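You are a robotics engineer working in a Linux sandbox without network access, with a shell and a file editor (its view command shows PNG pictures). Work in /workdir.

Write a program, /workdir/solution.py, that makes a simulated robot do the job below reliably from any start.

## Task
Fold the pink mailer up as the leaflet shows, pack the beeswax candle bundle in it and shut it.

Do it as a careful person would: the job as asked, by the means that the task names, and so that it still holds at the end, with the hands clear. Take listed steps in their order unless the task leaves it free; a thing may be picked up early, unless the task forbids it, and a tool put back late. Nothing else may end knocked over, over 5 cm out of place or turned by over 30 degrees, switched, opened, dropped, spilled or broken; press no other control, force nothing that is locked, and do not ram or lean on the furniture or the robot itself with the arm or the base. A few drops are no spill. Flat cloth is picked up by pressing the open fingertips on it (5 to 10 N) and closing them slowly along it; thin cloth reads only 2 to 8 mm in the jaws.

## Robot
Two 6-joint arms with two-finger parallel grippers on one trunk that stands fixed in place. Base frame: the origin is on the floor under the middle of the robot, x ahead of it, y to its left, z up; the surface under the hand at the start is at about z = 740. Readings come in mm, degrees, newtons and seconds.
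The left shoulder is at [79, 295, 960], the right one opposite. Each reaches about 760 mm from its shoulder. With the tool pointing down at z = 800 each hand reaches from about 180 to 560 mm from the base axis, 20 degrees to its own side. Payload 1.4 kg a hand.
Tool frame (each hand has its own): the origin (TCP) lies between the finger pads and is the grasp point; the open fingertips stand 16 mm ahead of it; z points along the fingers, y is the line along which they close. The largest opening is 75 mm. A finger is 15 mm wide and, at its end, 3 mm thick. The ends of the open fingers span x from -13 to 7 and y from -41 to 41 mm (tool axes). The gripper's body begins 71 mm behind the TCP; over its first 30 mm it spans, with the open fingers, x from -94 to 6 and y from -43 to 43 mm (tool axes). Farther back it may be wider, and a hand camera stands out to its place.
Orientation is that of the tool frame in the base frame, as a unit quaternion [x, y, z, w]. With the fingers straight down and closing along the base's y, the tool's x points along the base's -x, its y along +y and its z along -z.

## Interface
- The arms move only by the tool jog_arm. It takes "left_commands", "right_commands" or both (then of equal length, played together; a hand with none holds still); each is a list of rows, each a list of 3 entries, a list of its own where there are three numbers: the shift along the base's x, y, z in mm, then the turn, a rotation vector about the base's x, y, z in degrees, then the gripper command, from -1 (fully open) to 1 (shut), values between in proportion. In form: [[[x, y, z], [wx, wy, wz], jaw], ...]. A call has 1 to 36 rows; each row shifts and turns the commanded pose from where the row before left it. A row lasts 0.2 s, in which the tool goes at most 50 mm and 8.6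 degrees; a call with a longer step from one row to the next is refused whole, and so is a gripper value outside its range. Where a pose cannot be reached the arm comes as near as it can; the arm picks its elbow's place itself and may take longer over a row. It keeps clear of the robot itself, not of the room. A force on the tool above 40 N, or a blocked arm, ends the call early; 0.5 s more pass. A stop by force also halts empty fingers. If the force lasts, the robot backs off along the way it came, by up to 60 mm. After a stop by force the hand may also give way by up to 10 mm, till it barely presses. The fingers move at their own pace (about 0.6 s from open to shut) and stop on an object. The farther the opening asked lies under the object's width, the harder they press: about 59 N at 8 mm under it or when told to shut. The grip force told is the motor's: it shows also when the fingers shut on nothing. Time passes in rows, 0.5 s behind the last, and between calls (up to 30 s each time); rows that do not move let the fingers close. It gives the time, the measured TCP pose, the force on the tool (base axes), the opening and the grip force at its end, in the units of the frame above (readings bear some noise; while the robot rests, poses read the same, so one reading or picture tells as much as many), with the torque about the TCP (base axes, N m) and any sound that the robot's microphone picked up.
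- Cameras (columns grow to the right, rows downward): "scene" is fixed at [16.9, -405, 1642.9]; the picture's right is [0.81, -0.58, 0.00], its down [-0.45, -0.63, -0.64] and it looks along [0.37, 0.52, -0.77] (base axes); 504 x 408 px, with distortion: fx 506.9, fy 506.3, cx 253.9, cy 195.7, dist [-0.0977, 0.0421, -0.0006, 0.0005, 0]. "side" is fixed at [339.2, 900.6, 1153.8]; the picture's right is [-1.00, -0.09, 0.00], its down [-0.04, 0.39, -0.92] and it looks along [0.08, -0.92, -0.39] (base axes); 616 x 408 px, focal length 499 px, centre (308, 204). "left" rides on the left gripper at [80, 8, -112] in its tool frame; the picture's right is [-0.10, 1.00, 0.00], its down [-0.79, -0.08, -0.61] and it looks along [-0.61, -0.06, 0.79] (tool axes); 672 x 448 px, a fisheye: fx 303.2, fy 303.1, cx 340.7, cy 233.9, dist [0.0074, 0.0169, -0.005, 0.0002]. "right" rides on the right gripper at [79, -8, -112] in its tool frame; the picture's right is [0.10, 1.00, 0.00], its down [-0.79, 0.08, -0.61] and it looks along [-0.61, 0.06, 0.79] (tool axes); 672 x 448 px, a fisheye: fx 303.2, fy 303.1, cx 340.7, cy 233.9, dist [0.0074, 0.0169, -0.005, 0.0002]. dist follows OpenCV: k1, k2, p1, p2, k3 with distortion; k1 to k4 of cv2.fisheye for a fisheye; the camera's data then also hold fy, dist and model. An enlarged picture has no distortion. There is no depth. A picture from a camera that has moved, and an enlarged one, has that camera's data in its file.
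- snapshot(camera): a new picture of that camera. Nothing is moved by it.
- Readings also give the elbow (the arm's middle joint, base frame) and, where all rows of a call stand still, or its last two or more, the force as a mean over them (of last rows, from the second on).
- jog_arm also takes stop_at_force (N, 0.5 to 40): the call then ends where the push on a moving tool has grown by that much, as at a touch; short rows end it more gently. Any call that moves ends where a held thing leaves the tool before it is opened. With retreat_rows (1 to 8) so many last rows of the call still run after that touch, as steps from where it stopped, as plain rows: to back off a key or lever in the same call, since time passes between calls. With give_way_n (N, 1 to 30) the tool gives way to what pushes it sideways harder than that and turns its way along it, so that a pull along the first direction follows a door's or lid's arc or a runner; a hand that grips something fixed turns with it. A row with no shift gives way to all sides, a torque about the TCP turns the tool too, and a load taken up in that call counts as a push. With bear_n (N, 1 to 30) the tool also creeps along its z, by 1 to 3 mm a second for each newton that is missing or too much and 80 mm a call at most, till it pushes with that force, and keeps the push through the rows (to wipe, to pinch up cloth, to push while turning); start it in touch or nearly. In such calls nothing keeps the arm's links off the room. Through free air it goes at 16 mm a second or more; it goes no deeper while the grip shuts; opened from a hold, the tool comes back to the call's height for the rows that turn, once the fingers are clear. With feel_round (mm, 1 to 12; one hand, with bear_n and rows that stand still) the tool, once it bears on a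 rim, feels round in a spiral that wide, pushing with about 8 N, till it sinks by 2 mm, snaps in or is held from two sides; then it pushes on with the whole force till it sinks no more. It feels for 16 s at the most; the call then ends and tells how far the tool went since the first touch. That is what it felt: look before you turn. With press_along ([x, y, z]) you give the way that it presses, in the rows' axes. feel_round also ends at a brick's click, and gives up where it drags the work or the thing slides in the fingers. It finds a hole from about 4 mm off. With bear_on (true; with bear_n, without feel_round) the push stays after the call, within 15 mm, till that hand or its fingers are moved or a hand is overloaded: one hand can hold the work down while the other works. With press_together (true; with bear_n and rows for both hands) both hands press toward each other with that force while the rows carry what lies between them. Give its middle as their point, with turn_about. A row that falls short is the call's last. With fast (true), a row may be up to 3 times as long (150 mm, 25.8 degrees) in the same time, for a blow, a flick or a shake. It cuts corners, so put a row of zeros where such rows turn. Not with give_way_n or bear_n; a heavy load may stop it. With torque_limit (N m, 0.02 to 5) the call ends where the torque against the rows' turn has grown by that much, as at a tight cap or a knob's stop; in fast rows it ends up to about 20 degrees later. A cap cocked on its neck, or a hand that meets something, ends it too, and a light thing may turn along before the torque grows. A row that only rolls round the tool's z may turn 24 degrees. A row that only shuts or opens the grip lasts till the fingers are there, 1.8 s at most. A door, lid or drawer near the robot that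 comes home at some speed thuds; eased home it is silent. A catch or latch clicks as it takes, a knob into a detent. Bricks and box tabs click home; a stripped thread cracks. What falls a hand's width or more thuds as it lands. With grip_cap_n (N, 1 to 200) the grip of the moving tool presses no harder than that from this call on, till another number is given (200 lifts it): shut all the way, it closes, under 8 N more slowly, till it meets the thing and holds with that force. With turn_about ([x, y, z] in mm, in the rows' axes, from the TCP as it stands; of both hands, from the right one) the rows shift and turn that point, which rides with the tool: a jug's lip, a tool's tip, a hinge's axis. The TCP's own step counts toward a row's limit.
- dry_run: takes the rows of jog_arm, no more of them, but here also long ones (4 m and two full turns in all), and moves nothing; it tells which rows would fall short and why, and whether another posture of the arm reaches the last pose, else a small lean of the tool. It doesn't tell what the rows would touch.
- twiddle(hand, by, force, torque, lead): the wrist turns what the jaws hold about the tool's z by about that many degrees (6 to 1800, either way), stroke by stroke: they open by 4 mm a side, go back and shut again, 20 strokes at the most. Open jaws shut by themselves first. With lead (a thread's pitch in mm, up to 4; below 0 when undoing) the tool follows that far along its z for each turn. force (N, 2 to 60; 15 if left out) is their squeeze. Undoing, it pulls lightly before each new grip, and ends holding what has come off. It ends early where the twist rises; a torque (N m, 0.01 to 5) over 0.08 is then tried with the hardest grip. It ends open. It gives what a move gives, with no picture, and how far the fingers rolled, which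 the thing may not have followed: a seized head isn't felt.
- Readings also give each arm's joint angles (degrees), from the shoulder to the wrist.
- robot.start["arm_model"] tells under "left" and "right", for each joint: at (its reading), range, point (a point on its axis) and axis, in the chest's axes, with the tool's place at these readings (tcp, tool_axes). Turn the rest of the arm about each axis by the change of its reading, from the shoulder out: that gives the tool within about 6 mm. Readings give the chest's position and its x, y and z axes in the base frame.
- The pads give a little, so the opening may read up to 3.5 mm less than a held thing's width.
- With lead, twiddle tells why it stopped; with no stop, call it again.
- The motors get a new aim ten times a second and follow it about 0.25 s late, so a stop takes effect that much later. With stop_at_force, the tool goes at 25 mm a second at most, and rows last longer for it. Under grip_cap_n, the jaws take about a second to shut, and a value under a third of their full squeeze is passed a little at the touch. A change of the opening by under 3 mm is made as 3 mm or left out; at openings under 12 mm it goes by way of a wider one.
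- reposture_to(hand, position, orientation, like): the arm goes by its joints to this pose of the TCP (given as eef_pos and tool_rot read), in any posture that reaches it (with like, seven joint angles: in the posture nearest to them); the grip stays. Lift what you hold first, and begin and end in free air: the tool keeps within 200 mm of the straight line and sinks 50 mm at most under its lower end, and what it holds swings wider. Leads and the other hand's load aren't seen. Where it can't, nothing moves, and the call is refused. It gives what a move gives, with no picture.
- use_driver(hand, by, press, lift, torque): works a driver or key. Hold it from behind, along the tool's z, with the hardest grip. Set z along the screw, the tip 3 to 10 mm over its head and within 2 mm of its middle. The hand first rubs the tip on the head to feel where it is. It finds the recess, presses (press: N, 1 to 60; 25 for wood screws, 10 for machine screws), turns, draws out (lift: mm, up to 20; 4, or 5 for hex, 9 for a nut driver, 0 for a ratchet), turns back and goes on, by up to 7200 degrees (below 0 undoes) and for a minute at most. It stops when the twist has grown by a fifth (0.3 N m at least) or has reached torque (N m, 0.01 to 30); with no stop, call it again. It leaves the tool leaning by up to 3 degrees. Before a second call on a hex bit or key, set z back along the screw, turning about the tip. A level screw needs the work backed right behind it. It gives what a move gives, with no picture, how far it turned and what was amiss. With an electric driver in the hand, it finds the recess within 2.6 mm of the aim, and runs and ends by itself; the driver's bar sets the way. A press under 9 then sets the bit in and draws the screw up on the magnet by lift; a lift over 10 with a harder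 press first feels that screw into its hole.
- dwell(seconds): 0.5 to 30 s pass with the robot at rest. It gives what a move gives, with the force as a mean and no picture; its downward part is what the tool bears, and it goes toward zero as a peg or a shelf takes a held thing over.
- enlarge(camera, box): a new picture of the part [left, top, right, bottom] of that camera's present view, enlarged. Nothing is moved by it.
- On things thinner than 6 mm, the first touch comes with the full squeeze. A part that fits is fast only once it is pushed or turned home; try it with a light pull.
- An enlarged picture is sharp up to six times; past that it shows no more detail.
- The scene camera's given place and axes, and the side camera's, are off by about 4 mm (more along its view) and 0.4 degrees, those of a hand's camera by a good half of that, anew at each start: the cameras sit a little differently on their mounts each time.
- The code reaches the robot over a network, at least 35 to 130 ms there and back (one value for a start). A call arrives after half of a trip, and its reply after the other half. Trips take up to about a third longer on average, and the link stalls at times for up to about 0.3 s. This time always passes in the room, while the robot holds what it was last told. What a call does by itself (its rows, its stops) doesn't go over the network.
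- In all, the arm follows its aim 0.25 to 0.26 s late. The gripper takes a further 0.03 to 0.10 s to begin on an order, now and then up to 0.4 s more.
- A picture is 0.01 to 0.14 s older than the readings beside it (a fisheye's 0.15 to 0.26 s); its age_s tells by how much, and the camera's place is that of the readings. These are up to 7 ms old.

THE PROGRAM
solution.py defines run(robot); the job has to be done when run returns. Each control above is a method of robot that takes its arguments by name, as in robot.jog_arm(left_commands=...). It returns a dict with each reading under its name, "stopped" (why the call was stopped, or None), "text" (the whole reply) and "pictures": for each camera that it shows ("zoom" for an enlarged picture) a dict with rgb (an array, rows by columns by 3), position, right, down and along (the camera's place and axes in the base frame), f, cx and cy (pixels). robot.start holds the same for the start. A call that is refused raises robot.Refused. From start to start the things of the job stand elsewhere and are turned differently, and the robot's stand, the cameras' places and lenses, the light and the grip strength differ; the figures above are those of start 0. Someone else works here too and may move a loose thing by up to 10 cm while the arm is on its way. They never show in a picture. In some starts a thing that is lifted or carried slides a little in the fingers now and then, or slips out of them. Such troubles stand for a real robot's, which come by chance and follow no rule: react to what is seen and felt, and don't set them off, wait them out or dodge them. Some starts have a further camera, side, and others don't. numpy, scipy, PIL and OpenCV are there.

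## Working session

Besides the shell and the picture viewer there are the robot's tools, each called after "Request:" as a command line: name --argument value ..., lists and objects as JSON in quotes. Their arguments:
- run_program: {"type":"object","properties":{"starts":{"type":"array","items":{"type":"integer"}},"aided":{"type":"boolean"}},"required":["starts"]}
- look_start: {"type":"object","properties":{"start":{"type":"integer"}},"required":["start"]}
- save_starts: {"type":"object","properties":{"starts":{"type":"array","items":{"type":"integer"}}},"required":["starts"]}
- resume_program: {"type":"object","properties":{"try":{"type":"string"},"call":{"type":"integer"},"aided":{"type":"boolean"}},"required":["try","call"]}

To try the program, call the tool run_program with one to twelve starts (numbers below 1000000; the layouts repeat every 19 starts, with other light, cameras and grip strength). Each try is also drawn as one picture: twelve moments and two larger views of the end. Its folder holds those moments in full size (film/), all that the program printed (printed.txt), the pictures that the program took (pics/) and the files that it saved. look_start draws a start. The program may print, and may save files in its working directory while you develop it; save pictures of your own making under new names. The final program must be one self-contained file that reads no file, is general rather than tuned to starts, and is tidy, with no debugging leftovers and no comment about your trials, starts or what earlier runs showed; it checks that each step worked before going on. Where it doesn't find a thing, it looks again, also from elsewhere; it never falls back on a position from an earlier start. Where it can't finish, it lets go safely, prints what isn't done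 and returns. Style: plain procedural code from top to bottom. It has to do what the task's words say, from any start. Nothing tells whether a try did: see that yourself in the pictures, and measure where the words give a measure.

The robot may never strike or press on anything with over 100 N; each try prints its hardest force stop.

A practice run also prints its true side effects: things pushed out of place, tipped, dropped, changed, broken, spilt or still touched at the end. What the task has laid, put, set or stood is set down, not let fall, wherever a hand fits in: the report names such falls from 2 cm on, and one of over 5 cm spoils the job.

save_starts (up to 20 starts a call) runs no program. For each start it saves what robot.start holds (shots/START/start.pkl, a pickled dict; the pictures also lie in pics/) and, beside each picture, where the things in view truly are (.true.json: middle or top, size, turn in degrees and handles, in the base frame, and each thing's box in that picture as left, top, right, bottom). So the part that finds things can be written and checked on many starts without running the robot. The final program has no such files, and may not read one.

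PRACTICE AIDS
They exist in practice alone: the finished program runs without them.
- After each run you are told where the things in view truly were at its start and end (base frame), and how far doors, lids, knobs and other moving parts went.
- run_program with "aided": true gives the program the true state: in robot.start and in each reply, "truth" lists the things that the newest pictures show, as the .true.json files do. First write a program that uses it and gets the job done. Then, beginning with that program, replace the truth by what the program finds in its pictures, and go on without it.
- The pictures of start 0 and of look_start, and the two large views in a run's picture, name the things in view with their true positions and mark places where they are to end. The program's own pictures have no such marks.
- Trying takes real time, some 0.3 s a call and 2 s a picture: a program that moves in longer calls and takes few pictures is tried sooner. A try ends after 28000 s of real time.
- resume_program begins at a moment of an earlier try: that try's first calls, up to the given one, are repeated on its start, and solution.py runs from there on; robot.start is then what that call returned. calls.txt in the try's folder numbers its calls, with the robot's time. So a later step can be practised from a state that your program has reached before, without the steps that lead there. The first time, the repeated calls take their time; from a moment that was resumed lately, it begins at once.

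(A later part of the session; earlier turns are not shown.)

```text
truly, parts that move: pink mailer left outer wall turns from 90 (shut) to 0 (open) degrees: -0 at the start, -0.1 to 90.5 on the way, 89.5 at the end; pink mailer left wall top turns from 90 (shut) to 0 (open) degrees: 0 at the start, -0.2 to 113.5 on the way, 84.4 at the end; pink mailer left inner wall turns from 90 (shut) to 0 (open) degrees: 0 at the start, -1.6 to 111.5 on the way, 94.8 at the end; pink mailer left back ear turns from 90 (shut) to 0 (open) degrees: 0 at the start, -7.8 to 144.6 on the way, 89.5 at the end; pink mailer left front ear turns from 90 (shut) to 0 (open) degrees: -0 at the start, -24.6 to 145.6 on the way, 89.5 at the end; pink mailer back wall turns from 90 (shut) to 0 (open) degrees: -0 at the start, -0.1 to 139.9 on the way, 91 at the end; pink mailer left lid wing turns from 90 (shut) to 0 (open) degrees: 0 at the start, -0.6 to 148.9 on the way, 88.8 at the end; pink mailer front wall turns from 90 (shut) to 0 (open) degrees: 0 at the start, 0 to 146.8 on the way, 89.4 at the end

start 25: the program ran to its end; ended at 1146 s after 681 calls; force stops 0; side effects: none; picture: runs/098_start25/film.png
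truly, at the start (base frame, mm): pink mailer middle [323.0, 268.0, 741.0], turned -90.0 degrees; beeswax candle bundle middle [485.0, -208.0, 757.0], turned -54.0 degrees; pink mailer inside top [327.0, 268.0, 743.0], turned -90.0 degrees; pink mailer left back ear middle [400.0, 384.0, 741.0], turned to 0.0 degrees (shut 90.0, open 0.0); pink mailer left outer wall middle [322.0, 389.0, 741.0], turned to -0.0 degrees (shut 90.0, open 0.0); pink mailer left wall top middle [322.0, 418.0, 741.0], turned to 0.0 degrees (shut 90.0, open 0.0); pink mailer back wall middle [403.0, 268.0, 741.0], turned to -0.0 degrees (shut 90.0, open 0.0); pink mailer left inner wall middle [322.0, 446.0, 741.0], turned to 0.0 degrees (shut 90.0, open 0.0); pink mailer left lid wing middle [481.0, 372.0, 741.0], turned to 0.0 degrees (shut 90.0, open 0.0); pink mailer left front ear middle [244.0, 383.0, 741.0], turned to -0.0 degrees (shut 90.0, open 0.0); pink mailer lid middle [481.0, 269.0, 741.0], turned to -0.0 degrees (shut 90.0, open 0.0); pink mailer front wall middle [244.0, 267.0, 741.0], turned to 0.0 degrees (shut 90.0, open 0.0); pink mailer right back ear middle [402.0, 152.0, 741.0], turned to 0.0 degrees (shut 90.0, open 0.0); pink mailer tuck flap middle [555.0, 269.0, 741.0], turned to -0.0 degrees (shut 90.0, open 0.0); pink mailer right outer wall middle [324.0, 146.0, 741.0], turned to -0.0 degrees (shut 90.0, open 0.0); pink mailer right lid wing middle [483.0, 166.0, 741.0], turned to 0.0 degrees (shut 90.0, open 0.0)
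truly, at the end (base frame, mm): pink mailer middle [386.0, 3.0, 741.0], turned -87.0 degrees; beeswax candle bundle middle [397.0, 7.0, 760.0], turned 91.0 degrees; pink mailer inside top [390.0, 3.0, 743.0], turned -87.0 degrees; pink mailer right wall top middle [391.0, -89.0, 793.0], turned to 83.6 degrees (shut 90.0, open 0.0); pink mailer right front ear middle [360.0, -91.0, 766.0], turned to 89.5 degrees (shut 90.0, open 0.0); pink mailer right outer wall middle [391.0, -93.0, 767.0], turned to 89.5 degrees (shut 90.0, open 0.0); pink mailer right inner wall middle [391.0, -85.0, 768.0], turned to 95.5 degrees (shut 90.0, open 0.0); pink mailer right lid wing middle [391.0, -81.0, 772.0], turned to 88.8 degrees (shut 90.0, open 0.0); pink mailer right back ear middle [421.0, -87.0, 765.0], turned to 89.5 degrees (shut 90.0, open 0.0); pink mailer left wall top middle [380.0, 96.0, 793.0], turned to 85.8 degrees (shut 90.0, open 0.0); pink mailer left front ear middle [350.0, 94.0, 766.0], turned to 89.5 degrees (shut 90.0, open 0.0); pink mailer left outer wall middle [380.0, 99.0, 767.0], turned to 89.4 degrees (shut 90.0, open 0.0); pink mailer left inner wall middle [381.0, 92.0, 768.0], turned to 93.4 degrees (shut 90.0, open 0.0); pink mailer left lid wing middle [381.0, 88.0, 772.0], turned to 89.9 degrees (shut 90.0, open 0.0); pink mailer left back ear middle [410.0, 97.0, 765.0], turned to 89.5 degrees (shut 90.0, open 0.0); pink mailer front wall middle [332.0, 0.0, 767.0], turned to 89.4 degrees (shut 90.0, open 0.0)
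truly, parts that move: pink mailer left back ear turns from 90 (shut) to 0 (open) degrees: 0 at the start, -7.3 to 146.7 on the way, 89.5 at the end; pink mailer left outer wall turns from 90 (shut) to 0 (open) degrees: -0 at the start, -0.2 to 90.5 on the way, 89.4 at the end; pink mailer left wall top turns from 90 (shut) to 0 (open) degrees: 0 at the start, -0.2 to 109.3 on the way, 85.8 at the end; pink mailer back wall turns from 90 (shut) to 0 (open) degrees: -0 at the start, -0.2 to 139.6 on the way, 91.1 at the end; pink mailer left inner wall turns from 90 (shut) to 0 (open) degrees: 0 at the start, -1.6 to 107.6 on the way, 93.4 at the end; pink mailer left lid wing turns from 90 (shut) to 0 (open) degrees: 0 at the start, -2 to 152.9 on the way, 89.9 at the end; pink mailer left front ear turns from 90 (shut) to 0 (open) degrees: -0 at the start, -26.5 to 146.8 on the way, 89.5 at the end; pink mailer lid turns from 90 (shut) to 0 (open) degrees: -0 at the start, -38.4 to 91.4 on the way, 91.4 at the end

start 26: the program ran to its end; ended at 1272 s after 754 calls; force stops 0; side effects: none; picture: runs/098_start26/film.png
truly, at the start (base frame, mm): pink mailer middle [303.0, -69.0, 741.0], turned -13.0 degrees; beeswax candle bundle middle [368.0, -263.0, 757.0], turned -169.0 degrees; pink mailer inside top [304.0, -65.0, 743.0], turned -13.0 degrees; pink mailer back wall middle [321.0, 8.0, 741.0], turned to -0.0 degrees (shut 90.0, open 0.0); pink mailer left back ear middle [208.0, 33.0, 741.0], turned to 0.0 degrees (shut 90.0, open 0.0); pink mailer lid middle [338.0, 84.0, 741.0], turned to -0.0 degrees (shut 90.0, open 0.0); pink mailer left outer wall middle [184.0, -42.0, 741.0], turned to -0.0 degrees (shut 90.0, open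 0.0); pink mailer left lid wing middle [238.0, 109.0, 741.0], turned to 0.0 degrees (shut 90.0, open 0.0); pink mailer left wall top middle [156.0, -35.0, 741.0], turned to -0.0 degrees (shut 90.0, open 0.0); pink mailer right front ear middle [398.0, -171.0, 741.0], turned to -0.0 degrees (shut 90.0, open 0.0); pink mailer front wall middle [285.0, -146.0, 741.0], turned to 0.0 degrees (shut 90.0, open 0.0); pink mailer left inner wall middle [129.0, -29.0, 741.0], turned to -0.0 degrees (shut 90.0, open 0.0); pink mailer right back ear middle [433.0, -19.0, 741.0], turned to 0.0 degrees (shut 90.0, open 0.0); pink mailer left front ear middle [172.0, -119.0, 741.0], turned to -0.0 degrees (shut 90.0, open 0.0); pink mailer tuck flap middle [355.0, 157.0, 741.0], turned to -0.0 degrees (shut 90.0, open 0.0); pink mailer right lid wing middle [439.0, 62.0, 741.0], turned to 0.0 degrees (shut 90.0, open 0.0)
truly, at the end (base frame, mm): pink mailer middle [379.0, 0.0, 741.0], turned -88.0 degrees; beeswax candle bundle middle [389.0, -9.0, 760.0], turned -90.0 degrees; pink mailer inside top [383.0, 0.0, 743.0], turned -88.0 degrees; pink mailer right wall top middle [382.0, -93.0, 793.0], turned to 84.1 degrees (shut 90.0, open 0.0); pink mailer right front ear middle [351.0, -94.0, 766.0], turned to 89.5 degrees (shut 90.0, open 0.0); pink mailer right outer wall middle [382.0, -96.0, 767.0], turned to 89.5 degrees (shut 90.0, open 0.0); pink mailer right inner wall middle [382.0, -89.0, 768.0], turned to 95.0 degrees (shut 90.0, open 0.0); pink mailer right lid wing middle [382.0, -85.0, 772.0], turned to 88.8 degrees (shut 90.0, open 0.0); pink mailer right back ear middle [412.0, -92.0, 765.0], turned to 89.5 degrees (shut 90.0, open 0.0); pink mailer left wall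 top middle [375.0, 93.0, 793.0], turned to 86.0 degrees (shut 90.0, open 0.0); pink mailer left front ear middle [344.0, 91.0, 766.0], turned to 89.5 degrees (shut 90.0, open 0.0); pink mailer left outer wall middle [375.0, 96.0, 767.0], turned to 89.4 degrees (shut 90.0, open 0.0); pink mailer left inner wall middle [375.0, 89.0, 768.0], turned to 93.1 degrees (shut 90.0, open 0.0); pink mailer left lid wing middle [376.0, 85.0, 772.0], turned to 88.8 degrees (shut 90.0, open 0.0); pink mailer left back ear middle [405.0, 94.0, 765.0], turned to 89.5 degrees (shut 90.0, open 0.0); pink mailer lid middle [379.0, 0.0, 790.0], turned to 91.4 degrees (shut 90.0, open 0.0)
truly, parts that move: pink mailer back wall turns from 90 (shut) to 0 (open) degrees: -0 at the start, -0.1 to 139.6 on the way, 91.1 at the end; pink mailer left back ear turns from 90 (shut) to 0 (open) degrees: 0 at the start, -7.4 to 144.1 on the way, 89.5 at the end; pink mailer lid turns from 90 (shut) to 0 (open) degrees: -0 at the start, -39.5 to 91.5 on the way, 91.4 at the end; pink mailer left outer wall turns from 90 (shut) to 0 (open) degrees: -0 at the start, -0 to 90.5 on the way, 89.4 at the end; pink mailer left lid wing turns from 90 (shut) to 0 (open) degrees: 0 at the start, -0.2 to 149.3 on the way, 88.8 at the end; pink mailer left wall top turns from 90 (shut) to 0 (open) degrees: -0 at the start, -0.5 to 103.1 on the way, 86 at the end; pink mailer right front ear turns from 90 (shut) to 0 (open) degrees: -0 at the start, -26.7 to 149.4 on the way, 89.5 at the end; pink mailer front wall turns from 90 (shut) to 0 (open) degrees: 0 at the start, 0 to 147.5 on the way, 89.4 at the end

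start 27: the program ran to its end; ended at 1175 s after 690 calls; force stops 2, the hardest at 40 N; side effects: none; picture: runs/098_start27/film.png
truly, at the start (base frame, mm): pink mailer middle [385.0, 165.0, 741.0], turned -70.0 degrees; beeswax candle bundle middle [454.0, -215.0, 757.0], turned 127.0 degrees; pink mailer inside top [389.0, 167.0, 743.0], turned -70.0 degrees; pink mailer left outer wall middle [343.0, 279.0, 741.0], turned to -0.0 degrees (shut 90.0, open 0.0); pink mailer back wall middle [460.0, 193.0, 741.0], turned to -0.0 degrees (shut 90.0, open 0.0); pink mailer front wall middle [311.0, 138.0, 741.0], turned to 0.0 degrees (shut 90.0, open 0.0); pink mailer left back ear middle [418.0, 301.0, 741.0], turned to 0.0 degrees (shut 90.0, open 0.0); pink mailer left wall top middle [333.0, 306.0, 741.0], turned to 0.0 degrees (shut 90.0, open 0.0); pink mailer left front ear middle [271.0, 247.0, 741.0], turned to -0.0 degrees (shut 90.0, open 0.0); pink mailer left inner wall middle [323.0, 333.0, 741.0], turned to 0.0 degrees (shut 90.0, open 0.0); pink mailer lid middle [533.0, 220.0, 741.0], turned to -0.0 degrees (shut 90.0, open 0.0); pink mailer left lid wing middle [498.0, 317.0, 741.0], turned to 0.0 degrees (shut 90.0, open 0.0); pink mailer right outer wall middle [427.0, 51.0, 741.0], turned to -0.0 degrees (shut 90.0, open 0.0); pink mailer right back ear middle [499.0, 84.0, 741.0], turned to 0.0 degrees (shut 90.0, open 0.0); pink mailer right front ear middle [352.0, 30.0, 741.0], turned to -0.0 degrees (shut 90.0, open 0.0); pink mailer right wall top middle [437.0, 24.0, 741.0], turned to 0.0 degrees (shut 90.0, open 0.0)
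truly, at the end (base frame, mm): pink mailer middle [389.0, 3.0, 741.0], turned -86.0 degrees; beeswax candle bundle middle [402.0, -3.0, 760.0], turned -88.0 degrees; pink mailer inside top [393.0, 3.0, 743.0], turned -86.0 degrees; pink mailer right wall top middle [396.0, -90.0, 793.0], turned to 85.2 degrees (shut 90.0, open 0.0); pink mailer right front ear middle [365.0, -92.0, 766.0], turned to 89.5 degrees (shut 90.0, open 0.0); pink mailer right outer wall middle [396.0, -93.0, 767.0], turned to 89.5 degrees (shut 90.0, open 0.0); pink mailer right inner wall middle [396.0, -86.0, 768.0], turned to 94.0 degrees (shut 90.0, open 0.0); pink mailer right lid wing middle [396.0, -82.0, 772.0], turned to 88.8 degrees (shut 90.0, open 0.0); pink mailer right back ear middle [426.0, -87.0, 765.0], turned to 89.5 degrees (shut 90.0, open 0.0); pink mailer left wall top middle [382.0, 95.0, 793.0], turned to 84.5 degrees (shut 90.0, open 0.0); pink mailer left front ear middle [352.0, 93.0, 766.0], turned to 89.5 degrees (shut 90.0, open 0.0); pink mailer left outer wall middle [382.0, 99.0, 767.0], turned to 89.5 degrees (shut 90.0, open 0.0); pink mailer left inner wall middle [383.0, 91.0, 768.0], turned to 94.6 degrees (shut 90.0, open 0.0); pink mailer left lid wing middle [383.0, 87.0, 772.0], turned to 88.8 degrees (shut 90.0, open 0.0); pink mailer left back ear middle [413.0, 97.0, 765.0], turned to 89.5 degrees (shut 90.0, open 0.0); pink mailer front wall middle [335.0, -1.0, 767.0], turned to 89.5 degrees (shut 90.0, open 0.0)
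truly, parts that move: pink mailer left outer wall turns from 90 (shut) to 0 (open) degrees: -0 at the start, -0 to 90.5 on the way, 89.5 at the end; pink mailer back wall turns from 90 (shut) to 0 (open) degrees: -0 at the start, -0 to 139.8 on the way, 91 at the end; pink mailer front wall turns from 90 (shut) to 0 (open) degrees: 0 at the start, 0 to 148.1 on the way, 89.5 at the end; pink mailer left back ear turns from 90 (shut) to 0 (open) degrees: 0 at the start, -7.8 to 144 on the way, 89.5 at the end; pink mailer left wall top turns from 90 (shut) to 0 (open) degrees: 0 at the start, -0.1 to 112 on the way, 84.5 at the end; pink mailer left front ear turns from 90 (shut) to 0 (open) degrees: -0 at the start, -27.8 to 148.4 on the way, 89.5 at the end; pink mailer left inner wall turns from 90 (shut) to 0 (open) degrees: 0 at the start, -1.6 to 111.8 on the way, 94.6 at the end; pink mailer lid turns from 90 (shut) to 0 (open) degrees: -0 at the start, -41.6 to 91.5 on the way, 91.5 at the end

start 31: the program ran to its end; ended at 1196 s after 719 calls; force stops 2, the hardest at 40 N; side effects: none; picture: runs/098_start31/film.png
truly, at the start (base frame, mm): pink mailer middle [264.0, 147.0, 741.0], turned -96.0 degrees; beeswax candle bundle middle [280.0, -188.0, 757.0], turned 24.0 degrees; pink mailer inside top [268.0, 147.0, 743.0], turned -96.0 degrees; pink mailer right inner wall middle [246.0, -31.0, 741.0], turned to 0.0 degrees (shut 90.0, open 0.0); pink mailer right wall top middle [249.0, -3.0, 741.0], turned to 0.0 degrees (shut 90.0, open 0.0); pink mailer left back ear middle [353.0, 255.0, 741.0], turned to 0.0 degrees (shut 90.0, open 0.0); pink mailer right outer wall middle [252.0, 26.0, 741.0], turned to -0.0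 degrees (shut 90.0, open 0.0); pink mailer left outer wall middle [276.0, 268.0, 741.0], turned to -0.0 degrees (shut 90.0, open 0.0); pink mailer right back ear middle [330.0, 24.0, 741.0], turned to 0.0 degrees (shut 90.0, open 0.0); pink mailer left wall top middle [278.0, 297.0, 741.0], turned to 0.0 degrees (shut 90.0, open 0.0); pink mailer back wall middle [343.0, 139.0, 741.0], turned to -0.0 degrees (shut 90.0, open 0.0); pink mailer left inner wall middle [281.0, 325.0, 741.0], turned to 0.0 degrees (shut 90.0, open 0.0); pink mailer left lid wing middle [432.0, 234.0, 741.0], turned to 0.0 degrees (shut 90.0, open 0.0); pink mailer right front ear middle [174.0, 39.0, 741.0], turned to -0.0 degrees (shut 90.0, open 0.0); pink mailer left front ear middle [197.0, 270.0, 741.0], turned to -0.0 degrees (shut 90.0, open 0.0); pink mailer lid middle [420.0, 131.0, 741.0], turned to -0.0 degrees (shut 90.0, open 0.0)
truly, at the end (base frame, mm): pink mailer middle [386.0, -4.0, 741.0], turned -86.0 degrees; beeswax candle bundle middle [395.0, -6.0, 760.0], turned 90.0 degrees; pink mailer inside top [390.0, -3.0, 743.0], turned -86.0 degrees; pink mailer right wall top middle [394.0, -96.0, 793.0], turned to 83.7 degrees (shut 90.0, open 0.0); pink mailer right front ear middle [363.0, -98.0, 766.0], turned to 89.5 degrees (shut 90.0, open 0.0); pink mailer right outer wall middle [394.0, -99.0, 767.0], turned to 89.5 degrees (shut 90.0, open 0.0); pink mailer right inner wall middle [393.0, -92.0, 768.0], turned to 95.4 degrees (shut 90.0, open 0.0); pink mailer right lid wing middle [393.0, -88.0, 772.0], turned to 89.0 degrees (shut 90.0, open 0.0); pink mailer right back ear middle [423.0, -94.0, 765.0], turned to 89.5 degrees (shut 90.0, open 0.0); pink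 mailer left wall top middle [379.0, 89.0, 793.0], turned to 84.7 degrees (shut 90.0, open 0.0); pink mailer left outer wall middle [379.0, 92.0, 767.0], turned to 89.5 degrees (shut 90.0, open 0.0); pink mailer left front ear middle [349.0, 86.0, 766.0], turned to 89.5 degrees (shut 90.0, open 0.0); pink mailer left inner wall middle [380.0, 85.0, 768.0], turned to 94.5 degrees (shut 90.0, open 0.0); pink mailer left lid wing middle [380.0, 81.0, 772.0], turned to 88.8 degrees (shut 90.0, open 0.0); pink mailer left back ear middle [409.0, 91.0, 765.0], turned to 89.5 degrees (shut 90.0, open 0.0); pink mailer front wall middle [332.0, -8.0, 767.0], turned to 89.1 degrees (shut 90.0, open 0.0)
truly, parts that move: pink mailer right inner wall turns from 90 (shut) to 0 (open) degrees: 0 at the start, -0.1 to 110.6 on the way, 95.4 at the end; pink mailer right wall top turns from 90 (shut) to 0 (open) degrees: 0 at the start, -0.1 to 97.5 on the way, 83.7 at the end; pink mailer left back ear turns from 90 (shut) to 0 (open) degrees: 0 at the start, -7.4 to 144.9 on the way, 89.5 at the end; pink mailer right outer wall turns from 90 (shut) to 0 (open) degrees: -0 at the start, -0 to 90.5 on the way, 89.5 at the end; pink mailer left outer wall turns from 90 (shut) to 0 (open) degrees: -0 at the start, -0 to 90.5 on the way, 89.5 at the end; pink mailer right back ear turns from 90 (shut) to 0 (open) degrees: 0 at the start, -7.4 to 144 on the way, 89.5 at the end; pink mailer left wall top turns from 90 (shut) to 0 (open) degrees: 0 at the start, -0.1 to 106.1 on the way, 84.7 at the end; pink mailer back wall turns from 90 (shut) to 0 (open) degrees: -0 at the start, -0.1 to 139.6 on the way, 91.4 at the end

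start 38: the program ran to its end; ended at 1044 s after 620 calls; force stops 0; side effects: none; picture: runs/098_start38/film.png
truly, at the start (base frame, mm): pink mailer middle [445.0, 175.0, 741.0], turned -23.0 degrees; beeswax candle bundle middle [310.0, -59.0, 757.0], turned -157.0 degrees; pink mailer inside top [447.0, 179.0, 743.0], turned -23.0 degrees; pink mailer left back ear middle [369.0, 292.0, 741.0], turned to 0.0 degrees (shut 90.0, open 0.0); pink mailer left lid wing middle [413.0, 361.0, 741.0], turned to 0.0 degrees (shut 90.0, open 0.0); pink mailer left outer wall middle [333.0, 223.0, 741.0], turned to -0.0 degrees (shut 90.0, open 0.0); pink mailer left wall top middle [307.0, 234.0, 741.0], turned to 0.0 degrees (shut 90.0, open 0.0); pink mailer left inner wall middle [281.0, 245.0, 741.0], turned to 0.0 degrees (shut 90.0, open 0.0); pink mailer back wall middle [476.0, 248.0, 741.0], turned to -0.0 degrees (shut 90.0, open 0.0); pink mailer lid middle [507.0, 320.0, 741.0], turned to -0.0 degrees (shut 90.0, open 0.0); pink mailer left front ear middle [308.0, 149.0, 741.0], turned to -0.0 degrees (shut 90.0, open 0.0); pink mailer tuck flap middle [536.0, 388.0, 741.0], turned to -0.0 degrees (shut 90.0, open 0.0); pink mailer front wall middle [414.0, 102.0, 741.0], turned to 0.0 degrees (shut 90.0, open 0.0); pink mailer right lid wing middle [602.0, 281.0, 741.0], turned to 0.0 degrees (shut 90.0, open 0.0); pink mailer right back ear middle [582.0, 202.0, 741.0], turned to 0.0 degrees (shut 90.0, open 0.0); pink mailer right outer wall middle [557.0, 127.0, 741.0], turned to -0.0 degrees (shut 90.0, open 0.0)
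truly, at the end (base frame, mm): pink mailer middle [383.0, 3.0, 741.0], turned -86.0 degrees; beeswax candle bundle middle [398.0, -6.0, 760.0], turned -91.0 degrees; pink mailer inside top [387.0, 3.0, 743.0], turned -86.0 degrees; pink mailer right wall top middle [390.0, -90.0, 793.0], turned to 86.2 degrees (shut 90.0, open 0.0); pink mailer right front ear middle [360.0, -92.0, 766.0], turned to 89.5 degrees (shut 90.0, open 0.0); pink mailer right outer wall middle [391.0, -93.0, 767.0], turned to 89.4 degrees (shut 90.0, open 0.0); pink mailer right inner wall middle [390.0, -86.0, 768.0], turned to 93.0 degrees (shut 90.0, open 0.0); pink mailer right lid wing middle [390.0, -82.0, 772.0], turned to 88.8 degrees (shut 90.0, open 0.0); pink mailer right back ear middle [420.0, -87.0, 765.0], turned to 89.5 degrees (shut 90.0, open 0.0); pink mailer left wall top middle [376.0, 95.0, 793.0], turned to 85.3 degrees (shut 90.0, open 0.0); pink mailer left outer wall middle [376.0, 98.0, 767.0], turned to 89.5 degrees (shut 90.0, open 0.0); pink mailer left front ear middle [346.0, 93.0, 766.0], turned to 89.5 degrees (shut 90.0, open 0.0); pink mailer left inner wall middle [377.0, 91.0, 768.0], turned to 93.8 degrees (shut 90.0, open 0.0); pink mailer left lid wing middle [377.0, 87.0, 772.0], turned to 88.8 degrees (shut 90.0, open 0.0); pink mailer left back ear middle [406.0, 97.0, 765.0], turned to 89.5 degrees (shut 90.0, open 0.0); pink mailer front wall middle [329.0, -1.0, 767.0], turned to 89.4 degrees (shut 90.0, open 0.0)
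truly, parts that move: pink mailer left back ear turns from 90 (shut) to 0 (open) degrees: 0 at the start, -7 to 144.3 on the way, 89.5 at the end; pink mailer left lid wing turns from 90 (shut) to 0 (open) degrees: 0 at the start, -0.3 to 150.8 on the way, 88.8 at the end; pink mailer left outer wall turns from 90 (shut) to 0 (open) degrees: -0 at the start, -0.3 to 90.5 on the way, 89.5 at the end; pink mailer left wall top turns from 90 (shut) to 0 (open) degrees: 0 at the start, -0.1 to 107 on the way, 85.3 at the end; pink mailer left inner wall turns from 90 (shut) to 0 (open) degrees: 0 at the start, -1.6 to 105.8 on the way, 93.8 at the end; pink mailer back wall turns from 90 (shut) to 0 (open) degrees: -0 at the start, -0.1 to 139.4 on the way, 91 at the end; pink mailer lid turns from 90 (shut) to 0 (open) degrees: -0 at the start, -40 to 91.5 on the way, 91.5 at the end; pink mailer left front ear turns from 90 (shut) to 0 (open) degrees: -0 at the start, -27.8 to 151.6 on the way, 89.5 at the end

start 43: the program ran to its end; ended at 1083 s after 646 calls; force stops 0; side effects: none; picture: runs/098_start43/film.png
truly, at the start (base frame, mm): pink mailer middle [352.0, 92.0, 741.0], turned -106.0 degrees; beeswax candle bundle middle [448.0, -173.0, 757.0], turned 26.0 degrees; pink mailer inside top [356.0, 91.0, 743.0], turned -106.0 degrees; pink mailer front wall middle [276.0, 114.0, 741.0], turned to 0.0 degrees (shut 90.0, open 0.0); pink mailer left front ear middle [310.0, 225.0, 741.0], turned to -0.0 degrees (shut 90.0, open 0.0); pink mailer left outer wall middle [386.0, 209.0, 741.0], turned to -0.0 degrees (shut 90.0, open 0.0); pink mailer left wall top middle [394.0, 237.0, 741.0], turned to 0.0 degrees (shut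 90.0, open 0.0); pink mailer left inner wall middle [402.0, 264.0, 741.0], turned to 0.0 degrees (shut 90.0, open 0.0); pink mailer back wall middle [429.0, 70.0, 741.0], turned to -0.0 degrees (shut 90.0, open 0.0); pink mailer left back ear middle [460.0, 182.0, 741.0], turned to 0.0 degrees (shut 90.0, open 0.0); pink mailer right front ear middle [245.0, 3.0, 741.0], turned to -0.0 degrees (shut 90.0, open 0.0); pink mailer right outer wall middle [319.0, -25.0, 741.0], turned to -0.0 degrees (shut 90.0, open 0.0); pink mailer right wall top middle [311.0, -52.0, 741.0], turned to 0.0 degrees (shut 90.0, open 0.0); pink mailer right back ear middle [395.0, -41.0, 741.0], turned to 0.0 degrees (shut 90.0, open 0.0); pink mailer lid middle [504.0, 48.0, 741.0], turned to -0.0 degrees (shut 90.0, open 0.0); pink mailer left lid wing middle [533.0, 147.0, 741.0], turned to 0.0 degrees (shut 90.0, open 0.0)
truly, at the end (base frame, mm): pink mailer middle [392.0, 11.0, 741.0], turned -87.0 degrees; beeswax candle bundle middle [399.0, 9.0, 760.0], turned 90.0 degrees; pink mailer inside top [396.0, 12.0, 743.0], turned -87.0 degrees; pink mailer right wall top middle [396.0, -81.0, 793.0], turned to 84.3 degrees (shut 90.0, open 0.0); pink mailer right front ear middle [365.0, -82.0, 766.0], turned to 89.5 degrees (shut 90.0, open 0.0); pink mailer right outer wall middle [396.0, -84.0, 767.0], turned to 89.5 degrees (shut 90.0, open 0.0); pink mailer right inner wall middle [396.0, -77.0, 768.0], turned to 94.9 degrees (shut 90.0, open 0.0); pink mailer right lid wing middle [396.0, -73.0, 772.0], turned to 88.8 degrees (shut 90.0, open 0.0); pink mailer right back ear middle [426.0, -80.0, 765.0], turned to 89.5 degrees (shut 90.0, open 0.0); pink mailer left wall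 top middle [387.0, 104.0, 793.0], turned to 85.5 degrees (shut 90.0, open 0.0); pink mailer left front ear middle [357.0, 103.0, 766.0], turned to 89.5 degrees (shut 90.0, open 0.0); pink mailer left outer wall middle [387.0, 107.0, 767.0], turned to 89.5 degrees (shut 90.0, open 0.0); pink mailer left inner wall middle [388.0, 100.0, 768.0], turned to 93.6 degrees (shut 90.0, open 0.0); pink mailer left lid wing middle [388.0, 96.0, 772.0], turned to 88.8 degrees (shut 90.0, open 0.0); pink mailer left back ear middle [417.0, 105.0, 765.0], turned to 89.5 degrees (shut 90.0, open 0.0); pink mailer lid middle [392.0, 12.0, 790.0], turned to 91.5 degrees (shut 90.0, open 0.0)
truly, parts that move: pink mailer front wall turns from 90 (shut) to 0 (open) degrees: 0 at the start, 0 to 147.8 on the way, 89.4 at the end; pink mailer left front ear turns from 90 (shut) to 0 (open) degrees: -0 at the start, -27.6 to 147.3 on the way, 89.5 at the end; pink mailer left outer wall turns from 90 (shut) to 0 (open) degrees: -0 at the start, -0 to 90.5 on the way, 89.5 at the end; pink mailer left wall top turns from 90 (shut) to 0 (open) degrees: 0 at the start, -0.2 to 105.8 on the way, 85.5 at the end; pink mailer left inner wall turns from 90 (shut) to 0 (open) degrees: 0 at the start, -0.1 to 111.3 on the way, 93.6 at the end; pink mailer back wall turns from 90 (shut) to 0 (open) degrees: -0 at the start, -0 to 140.2 on the way, 91 at the end; pink mailer left back ear turns from 90 (shut) to 0 (open) degrees: 0 at the start, -8.6 to 145.8 on the way, 89.5 at the end; pink mailer right front ear turns from 90 (shut) to 0 (open) degrees: -0 at the start, -27.6 to 143.7 on the way, 89.5 at the end

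start 49: the program ran to its end; ended at 1079 s after 625 calls; force stops 1, the hardest at 40 N; side effects: none; picture: runs/098_start49/film.png
truly, at the start (base frame, mm): pink mailer middle [322.0, 76.0, 741.0], turned -67.0 degrees; beeswax candle bundle middle [290.0, -270.0, 757.0], turned -83.0 degrees; pink mailer inside top [325.0, 78.0, 743.0], turned -67.0 degrees; pink mailer left outer wall middle [275.0, 189.0, 741.0], turned to -0.0 degrees (shut 90.0, open 0.0); pink mailer left back ear middle [349.0, 214.0, 741.0], turned to 0.0 degrees (shut 90.0, open 0.0); pink mailer left wall top middle [264.0, 215.0, 741.0], turned to 0.0 degrees (shut 90.0, open 0.0); pink mailer back wall middle [395.0, 107.0, 741.0], turned to -0.0 degrees (shut 90.0, open 0.0); pink mailer left front ear middle [205.0, 153.0, 741.0], turned to -0.0 degrees (shut 90.0, open 0.0); pink mailer front wall middle [249.0, 46.0, 741.0], turned to 0.0 degrees (shut 90.0, open 0.0); pink mailer right front ear middle [294.0, -61.0, 741.0], turned to -0.0 degrees (shut 90.0, open 0.0); pink mailer left inner wall middle [253.0, 241.0, 741.0], turned to 0.0 degrees (shut 90.0, open 0.0); pink mailer right inner wall middle [391.0, -88.0, 741.0], turned to 0.0 degrees (shut 90.0, open 0.0); pink mailer right wall top middle [380.0, -62.0, 741.0], turned to 0.0 degrees (shut 90.0, open 0.0); pink mailer left lid wing middle [428.0, 233.0, 741.0], turned to 0.0 degrees (shut 90.0, open 0.0); pink mailer right outer wall middle [369.0, -36.0, 741.0], turned to -0.0 degrees (shut 90.0, open 0.0); pink mailer lid middle [467.0, 137.0, 741.0], turned to -0.0 degrees (shut 90.0, open 0.0)
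truly, at the end (base frame, mm): pink mailer middle [387.0, 3.0, 741.0], turned -86.0 degrees; beeswax candle bundle middle [398.0, 8.0, 760.0], turned 91.0 degrees; pink mailer inside top [391.0, 4.0, 743.0], turned -86.0 degrees; pink mailer right wall top middle [392.0, -89.0, 793.0], turned to 85.6 degrees (shut 90.0, open 0.0); pink mailer right front ear middle [362.0, -91.0, 766.0], turned to 89.5 degrees (shut 90.0, open 0.0); pink mailer right outer wall middle [393.0, -93.0, 767.0], turned to 89.5 degrees (shut 90.0, open 0.0); pink mailer right inner wall middle [392.0, -85.0, 768.0], turned to 93.6 degrees (shut 90.0, open 0.0); pink mailer right lid wing middle [392.0, -81.0, 772.0], turned to 88.9 degrees (shut 90.0, open 0.0); pink mailer right back ear middle [422.0, -87.0, 765.0], turned to 89.5 degrees (shut 90.0, open 0.0); pink mailer left wall top middle [381.0, 96.0, 793.0], turned to 84.8 degrees (shut 90.0, open 0.0); pink mailer left front ear middle [350.0, 94.0, 766.0], turned to 89.5 degrees (shut 90.0, open 0.0); pink mailer left outer wall middle [381.0, 99.0, 767.0], turned to 89.5 degrees (shut 90.0, open 0.0); pink mailer left inner wall middle [381.0, 92.0, 768.0], turned to 94.4 degrees (shut 90.0, open 0.0); pink mailer left lid wing middle [381.0, 88.0, 772.0], turned to 88.8 degrees (shut 90.0, open 0.0); pink mailer left back ear middle [411.0, 98.0, 765.0], turned to 89.5 degrees (shut 90.0, open 0.0); pink mailer front wall middle [332.0, 0.0, 767.0], turned to 89.3 degrees (shut 90.0, open 0.0)
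truly, parts that move: pink mailer left outer wall turns from 90 (shut) to 0 (open) degrees: -0 at the start, -0 to 90.5 on the way, 89.5 at the end; pink mailer left back ear turns from 90 (shut) to 0 (open) degrees: 0 at the start, -7.5 to 143.2 on the way, 89.5 at the end; pink mailer left wall top turns from 90 (shut) to 0 (open) degrees: 0 at the start, -0.4 to 106 on the way, 84.8 at the end; pink mailer back wall turns from 90 (shut) to 0 (open) degrees: -0 at the start, -0 to 139.7 on the way, 91.2 at the end; pink mailer left front ear turns from 90 (shut) to 0 (open) degrees: -0 at the start, -25.6 to 147.6 on the way, 89.5 at the end; pink mailer front wall turns from 90 (shut) to 0 (open) degrees: 0 at the start, 0 to 147.2 on the way, 89.3 at the end; pink mailer right front ear turns from 90 (shut) to 0 (open) degrees: -0 at the start, -25.6 to 149 on the way, 89.5 at the end; pink mailer left inner wall turns from 90 (shut) to 0 (open) degrees: 0 at the start, -1.6 to 110 on the way, 94.4 at the end

start 53: the program ran to its end; ended at 1132 s after 643 calls; force stops 0; side effects: none; picture: runs/098_start53/film.png
truly, at the start (base frame, mm): pink mailer middle [269.0, 150.0, 741.0], turned -49.0 degrees; beeswax candle bundle middle [242.0, -292.0, 757.0], turned 159.0 degrees; pink mailer inside top [272.0, 152.0, 743.0], turned -49.0 degrees; pink mailer back wall middle [329.0, 202.0, 741.0], turned to -0.0 degrees (shut 90.0, open 0.0); pink mailer right front ear middle [287.0, 11.0, 741.0], turned to -0.0 degrees (shut 90.0, open 0.0); pink mailer front wall middle [210.0, 97.0, 741.0], turned to 0.0 degrees (shut 90.0, open 0.0); pink mailer right outer wall middle [350.0, 58.0, 741.0], turned to -0.0 degrees (shut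 90.0, open 0.0); pink mailer right back ear middle [404.0, 114.0, 741.0], turned to 0.0 degrees (shut 90.0, open 0.0); pink mailer lid middle [387.0, 254.0, 741.0], turned to -0.0 degrees (shut 90.0, open 0.0); pink mailer left outer wall middle [189.0, 241.0, 741.0], turned to -0.0 degrees (shut 90.0, open 0.0); pink mailer left back ear middle [251.0, 288.0, 741.0], turned to 0.0 degrees (shut 90.0, open 0.0); pink mailer right wall top middle [369.0, 37.0, 741.0], turned to 0.0 degrees (shut 90.0, open 0.0); pink mailer right inner wall middle [387.0, 16.0, 741.0], turned to 0.0 degrees (shut 90.0, open 0.0); pink mailer right lid wing middle [456.0, 177.0, 741.0], turned to 0.0 degrees (shut 90.0, open 0.0); pink mailer left wall top middle [170.0, 262.0, 741.0], turned to 0.0 degrees (shut 90.0, open 0.0); pink mailer left front ear middle [134.0, 185.0, 741.0], turned to -0.0 degrees (shut 90.0, open 0.0)
truly, at the end (base frame, mm): pink mailer middle [381.0, -1.0, 741.0], turned -88.0 degrees; beeswax candle bundle middle [392.0, -7.0, 760.0], turned -89.0 degrees; pink mailer inside top [385.0, -1.0, 743.0], turned -88.0 degrees; pink mailer right wall top middle [385.0, -94.0, 793.0], turned to 84.4 degrees (shut 90.0, open 0.0); pink mailer right front ear middle [354.0, -95.0, 766.0], turned to 89.5 degrees (shut 90.0, open 0.0); pink mailer right outer wall middle [385.0, -97.0, 767.0], turned to 89.5 degrees (shut 90.0, open 0.0); pink mailer right inner wall middle [385.0, -90.0, 768.0], turned to 94.7 degrees (shut 90.0, open 0.0); pink mailer right lid wing middle [385.0, -86.0, 772.0], turned to 88.8 degrees (shut 90.0, open 0.0); pink mailer right back ear middle [415.0, -92.0, 765.0], turned to 89.5 degrees (shut 90.0, open 0.0); pink mailer left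 wall top middle [377.0, 92.0, 793.0], turned to 85.5 degrees (shut 90.0, open 0.0); pink mailer left outer wall middle [377.0, 95.0, 767.0], turned to 89.5 degrees (shut 90.0, open 0.0); pink mailer left front ear middle [346.0, 90.0, 766.0], turned to 89.5 degrees (shut 90.0, open 0.0); pink mailer left inner wall middle [377.0, 88.0, 768.0], turned to 93.7 degrees (shut 90.0, open 0.0); pink mailer left lid wing middle [377.0, 84.0, 772.0], turned to 88.8 degrees (shut 90.0, open 0.0); pink mailer left back ear middle [407.0, 93.0, 765.0], turned to 89.5 degrees (shut 90.0, open 0.0); pink mailer lid middle [381.0, -1.0, 790.0], turned to 91.1 degrees (shut 90.0, open 0.0)
truly, parts that move: pink mailer back wall turns from 90 (shut) to 0 (open) degrees: -0 at the start, -0.1 to 139.7 on the way, 91.4 at the end; pink mailer right front ear turns from 90 (shut) to 0 (open) degrees: -0 at the start, -27.8 to 146.2 on the way, 89.5 at the end; pink mailer front wall turns from 90 (shut) to 0 (open) degrees: 0 at the start, 0 to 148.2 on the way, 89 at the end; pink mailer right outer wall turns from 90 (shut) to 0 (open) degrees: -0 at the start, -0 to 90.5 on the way, 89.5 at the end; pink mailer right back ear turns from 90 (shut) to 0 (open) degrees: 0 at the start, -7.4 to 142.4 on the way, 89.5 at the end; pink mailer lid turns from 90 (shut) to 0 (open) degrees: -0 at the start, -38.7 to 91.1 on the way, 91.1 at the end; pink mailer left outer wall turns from 90 (shut) to 0 (open) degrees: -0 at the start, -0 to 90.5 on the way, 89.5 at the end; pink mailer left back ear turns from 90 (shut) to 0 (open) degrees: 0 at the start, -7.4 to 143.2 on the way, 89.5 at the end

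start 51: the program ran to its end; ended at 1343 s after 781 calls; force stops 1, the hardest at 40 N; side effects: none; picture: runs/098_start51/film.png
truly, at the start (base frame, mm): pink mailer middle [398.0, 123.0, 741.0], turned -82.0 degrees; beeswax candle bundle middle [503.0, -161.0, 757.0], turned 23.0 degrees; pink mailer inside top [402.0, 124.0, 743.0], turned -82.0 degrees; pink mailer left outer wall middle [381.0, 244.0, 741.0], turned to -0.0 degrees (shut 90.0, open 0.0); pink mailer left wall top middle [377.0, 272.0, 741.0], turned to 0.0 degrees (shut 90.0, open 0.0); pink mailer left front ear middle [304.0, 227.0, 741.0], turned to -0.0 degrees (shut 90.0, open 0.0); pink mailer left inner wall middle [373.0, 300.0, 741.0], turned to 0.0 degrees (shut 90.0, open 0.0); pink mailer left back ear middle [459.0, 249.0, 741.0], turned to 0.0 degrees (shut 90.0, open 0.0); pink mailer front wall middle [320.0, 112.0, 741.0], turned to 0.0 degrees (shut 90.0, open 0.0); pink mailer back wall middle [477.0, 135.0, 741.0], turned to -0.0 degrees (shut 90.0, open 0.0); pink mailer left lid wing middle [541.0, 248.0, 741.0], turned to 0.0 degrees (shut 90.0, open 0.0); pink mailer lid middle [554.0, 146.0, 741.0], turned to -0.0 degrees (shut 90.0, open 0.0); pink mailer right outer wall middle [415.0, 3.0, 741.0], turned to -0.0 degrees (shut 90.0, open 0.0); pink mailer right front ear middle [337.0, -2.0, 741.0], turned to -0.0 degrees (shut 90.0, open 0.0); pink mailer right back ear middle [492.0, 20.0, 741.0], turned to 0.0 degrees (shut 90.0, open 0.0); pink mailer right wall top middle [419.0, -25.0, 741.0], turned to 0.0 degrees (shut 90.0, open 0.0)
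truly, at the end (base frame, mm): pink mailer middle [395.0, -7.0, 741.0], turned -83.0 degrees; beeswax candle bundle middle [407.0, -7.0, 760.0], turned 94.0 degrees; pink mailer inside top [399.0, -7.0, 743.0], turned -83.0 degrees; pink mailer right wall top middle [406.0, -99.0, 793.0], turned to 83.4 degrees (shut 90.0, open 0.0); pink mailer right front ear middle [376.0, -103.0, 766.0], turned to 89.5 degrees (shut 90.0, open 0.0); pink mailer right outer wall middle [407.0, -103.0, 767.0], turned to 89.5 degrees (shut 90.0, open 0.0); pink mailer right inner wall middle [406.0, -95.0, 768.0], turned to 95.8 degrees (shut 90.0, open 0.0); pink mailer right lid wing middle [405.0, -91.0, 772.0], turned to 88.8 degrees (shut 90.0, open 0.0); pink mailer right back ear middle [436.0, -96.0, 765.0], turned to 89.5 degrees (shut 90.0, open 0.0); pink mailer left wall top middle [384.0, 85.0, 793.0], turned to 84.2 degrees (shut 90.0, open 0.0); pink mailer left outer wall middle [384.0, 88.0, 767.0], turned to 89.5 degrees (shut 90.0, open 0.0); pink mailer left front ear middle [354.0, 81.0, 766.0], turned to 89.5 degrees (shut 90.0, open 0.0); pink mailer left inner wall middle [385.0, 81.0, 768.0], turned to 95.0 degrees (shut 90.0, open 0.0); pink mailer left lid wing middle [385.0, 77.0, 772.0], turned to 88.8 degrees (shut 90.0, open 0.0); pink mailer left back ear middle [414.0, 88.0, 765.0], turned to 89.5 degrees (shut 90.0, open 0.0); pink mailer front wall middle [341.0, -14.0, 767.0], turned to 89.2 degrees (shut 90.0, open 0.0)
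truly, parts that move: pink mailer left outer wall turns from 90 (shut) to 0 (open) degrees: -0 at the start, -1.9 to 90.5 on the way, 89.5 at the end; pink mailer left wall top turns from 90 (shut) to 0 (open) degrees: 0 at the start, 0 to 105.7 on the way, 84.2 at the end; pink mailer left front ear turns from 90 (shut) to 0 (open) degrees: -0 at the start, -26.1 to 147.9 on the way, 89.5 at the end; pink mailer left inner wall turns from 90 (shut) to 0 (open) degrees: 0 at the start, -0.1 to 112.1 on the way, 95 at the end; pink mailer left back ear turns from 90 (shut) to 0 (open) degrees: 0 at the start, -8.1 to 141.9 on the way, 89.5 at the end; pink mailer front wall turns from 90 (shut) to 0 (open) degrees: 0 at the start, 0 to 147.4 on the way, 89.2 at the end; pink mailer back wall turns from 90 (shut) to 0 (open) degrees: -0 at the start, -0.1 to 140 on the way, 91.2 at the end; pink mailer left lid wing turns from 90 (shut) to 0 (open) degrees: 0 at the start, -0.8 to 148.3 on the way, 88.8 at the end
```

```bash
cd /workdir; python3 dev/sumlog.py 'runs/098_*' | cut -c1-220 | head -120; for d in runs/098_*; do echo $d; cat $d/printed.txt | head -5; grep -h "end:" $d/log.txt | tail -1 | cut -c1-200; done
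```

```text
start20 |f@4 |c@38 |cb@62 P54 P68 |bring_blank@171 |cal2@204 P6 Px P59 |raise_front@339 Px P61 |raise_back@493 |turn_mailer@514 |ears1@583 |fold_ears@657 <click,click> |side1@775 <click,click> |side2@904 |fold_lid_flaps@
start21 |f@3 |c@38 |cb@59 P14 P61 |bring_blank@179 |cal2@211 P12 P56 |raise_front@309 P20 P61 |raise_back@448 |turn_mailer@467 |ears1@533 |fold_ears@606 <click,click> |side1@717 <click,click> |side2@844 |fold_lid_flaps@9
start22 |f@2 |c@36 |cb@58 P5 P56 |bring_blank@154 |cal2@185 P0 P1 P8 P49 P61 |raise_front@360 P13 P58 |raise_back@491 |turn_mailer@511 |ears1@576 |fold_ears@646 <click,click> |side1@759 <click,click> |side2@884 |fold_lid
start25 |f@2 |c@34 |cb@57 P11 P60 |bring_blank@160 |cal2@192 P11 P52 P62 |raise_front@310 P18 P62 |raise_back@446 |turn_mailer@466 |ears1@545 |fold_ears@617 <click,click> |side1@735 <click,click> |side2@863 |fold_lid_fla
start26 |f@4 |c@37 |cb@57 P9 P38 P46 P50 |bring_blank@197 |cal2@228 |raise_front@258 P4 P11 P59 |raise_back@414 |turn_mailer@432 |ears1@497 |fold_ears@569 <click,click> |side1@807 <click,click> |side2@996 |fold_lid_flaps
start27 |f@2 |c@36 |cb@58 P12 STOPL90 P45 Px P53 |bring_blank@244 |cal2@275 |raise_front@306 P15 P60 |raise_back@439 |turn_mailer@458 |ears1@523 |fold_ears@607 <click,click> |side1@720 <click,click> |side2@896 |fold_lid_
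start31 |f@3 |c@37 |cb@58 P21 P63 |bring_blank@164 |cal2@195 P9 P51 Px P75 |raise_front@350 P53 |raise_back@455 |turn_mailer@475 |ears1@540 |fold_ears@611 STOPL688 <click,click> |side1@723 <click,click> |side2@829 |fold_
start38 |f@3 |c@36 |cb@59 P1 P16 P60 |bring_blank@173 |cal2@204 |raise_front@234 P16 P60 |raise_back@366 |turn_mailer@386 |ears1@452 |fold_ears@535 <click,click> |side1@644 <click,click> |side2@767 |fold_lid_flaps@916 |p
start43 |f@3 |c@36 |cb@58 P4 P56 |bring_blank@159 |cal2@190 P9 P51 P76 |raise_front@304 P53 |raise_back@410 |turn_mailer@430 |ears1@496 |fold_ears@568 <click,click> |side1@675 <click,click> |side2@780 |fold_lid_flaps@931
start49 |f@3 |c@38 |cb@61 P12 P57 |bring_blank@153 |cal2@185 |raise_front@215 P52 |raise_back@322 |turn_mailer@341 |ears1@409 |fold_ears@482 <click,click> |side1@598 STOPR717 <click,click> |side2@752 SF68l |fold_lid_flap
start51 |f@2 |c@36 |cb@58 P53 P70 |bring_blank@157 |cal2@188 P8 P54 |raise_front@281 P14 P60 |raise_back@413 |turn_mailer@432 |ears1@496 |fold_ears@568 STOPL698 <click,click> |side1@886 <click,click> |side2@1038 |fold_li
start53 |f@3 |c@40 |cb@63 P12 P19 {folding the front: something is in the way of the left hand} !!'left hand out of reach, approached as far as th {letting go: a move ended early: out of reach} P60 |bring_blank@231 |cal2
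runs/098_start20
[1223] end: rw=90 ba=91?/88 lid=91/-18 tu=88?/50 lw=89 | box [-0 -5  1] 2
runs/098_start21
[1122] end: ba=91?/88 rw=89 lid=92/-19 tu=88?/51 lw=89 | box [-6 -3  1] 2
runs/098_start22
[1226] end: ba=91?/88 lw=89 lid=92?/-19 tu=88?/49 rw=89 | box [3 6 1] 4
runs/098_start25
[1146] end: ba=91?/88 lw=90 lid=91?/-18 tu=88?/48 rw=89 | box [-2 -2  1] 2
runs/098_start26
[1272] end: ba=91?/88 lid=91/-18 lw=89 tu=88?/49 rw=89 | box [ 3 -4  1] 0
runs/098_start27
[1175] end: ba=91?/88 lid=92?/-19 lw=89 tu=88?/50 rw=89 | box [-1 -4  1] 3
runs/098_start31
[1196] end: ba=91?/88 lw=89 lid=91?/-19 tu=88?/49 rw=89 | box [2 4 1] 3
runs/098_start38
[1044] end: lw=89 ba=91?/88 lid=92?/-18 tu=88?/50 rw=89 | box [-3 -6  1] 2
runs/098_start43
[1083] end: lid=92/-19 lw=89 rw=89 tu=88?/51 | box [-7  8  1] 2
runs/098_start49
[1079] end: ba=91?/88 lw=89 lid=91?/-18 tu=88?/51 rw=89 | box [0 2 1] 3
runs/098_start51
[1343] end: ba=91?/88 lw=89 lid=91?/-18 rw=89 tu=88?/48 | box [11  1  1] 4
runs/098_start53
[1132] end: ba=91?/88 lid=91/-17 rw=89 lw=89 tu=88?/47 | box [ 5 -0  1] 1
```

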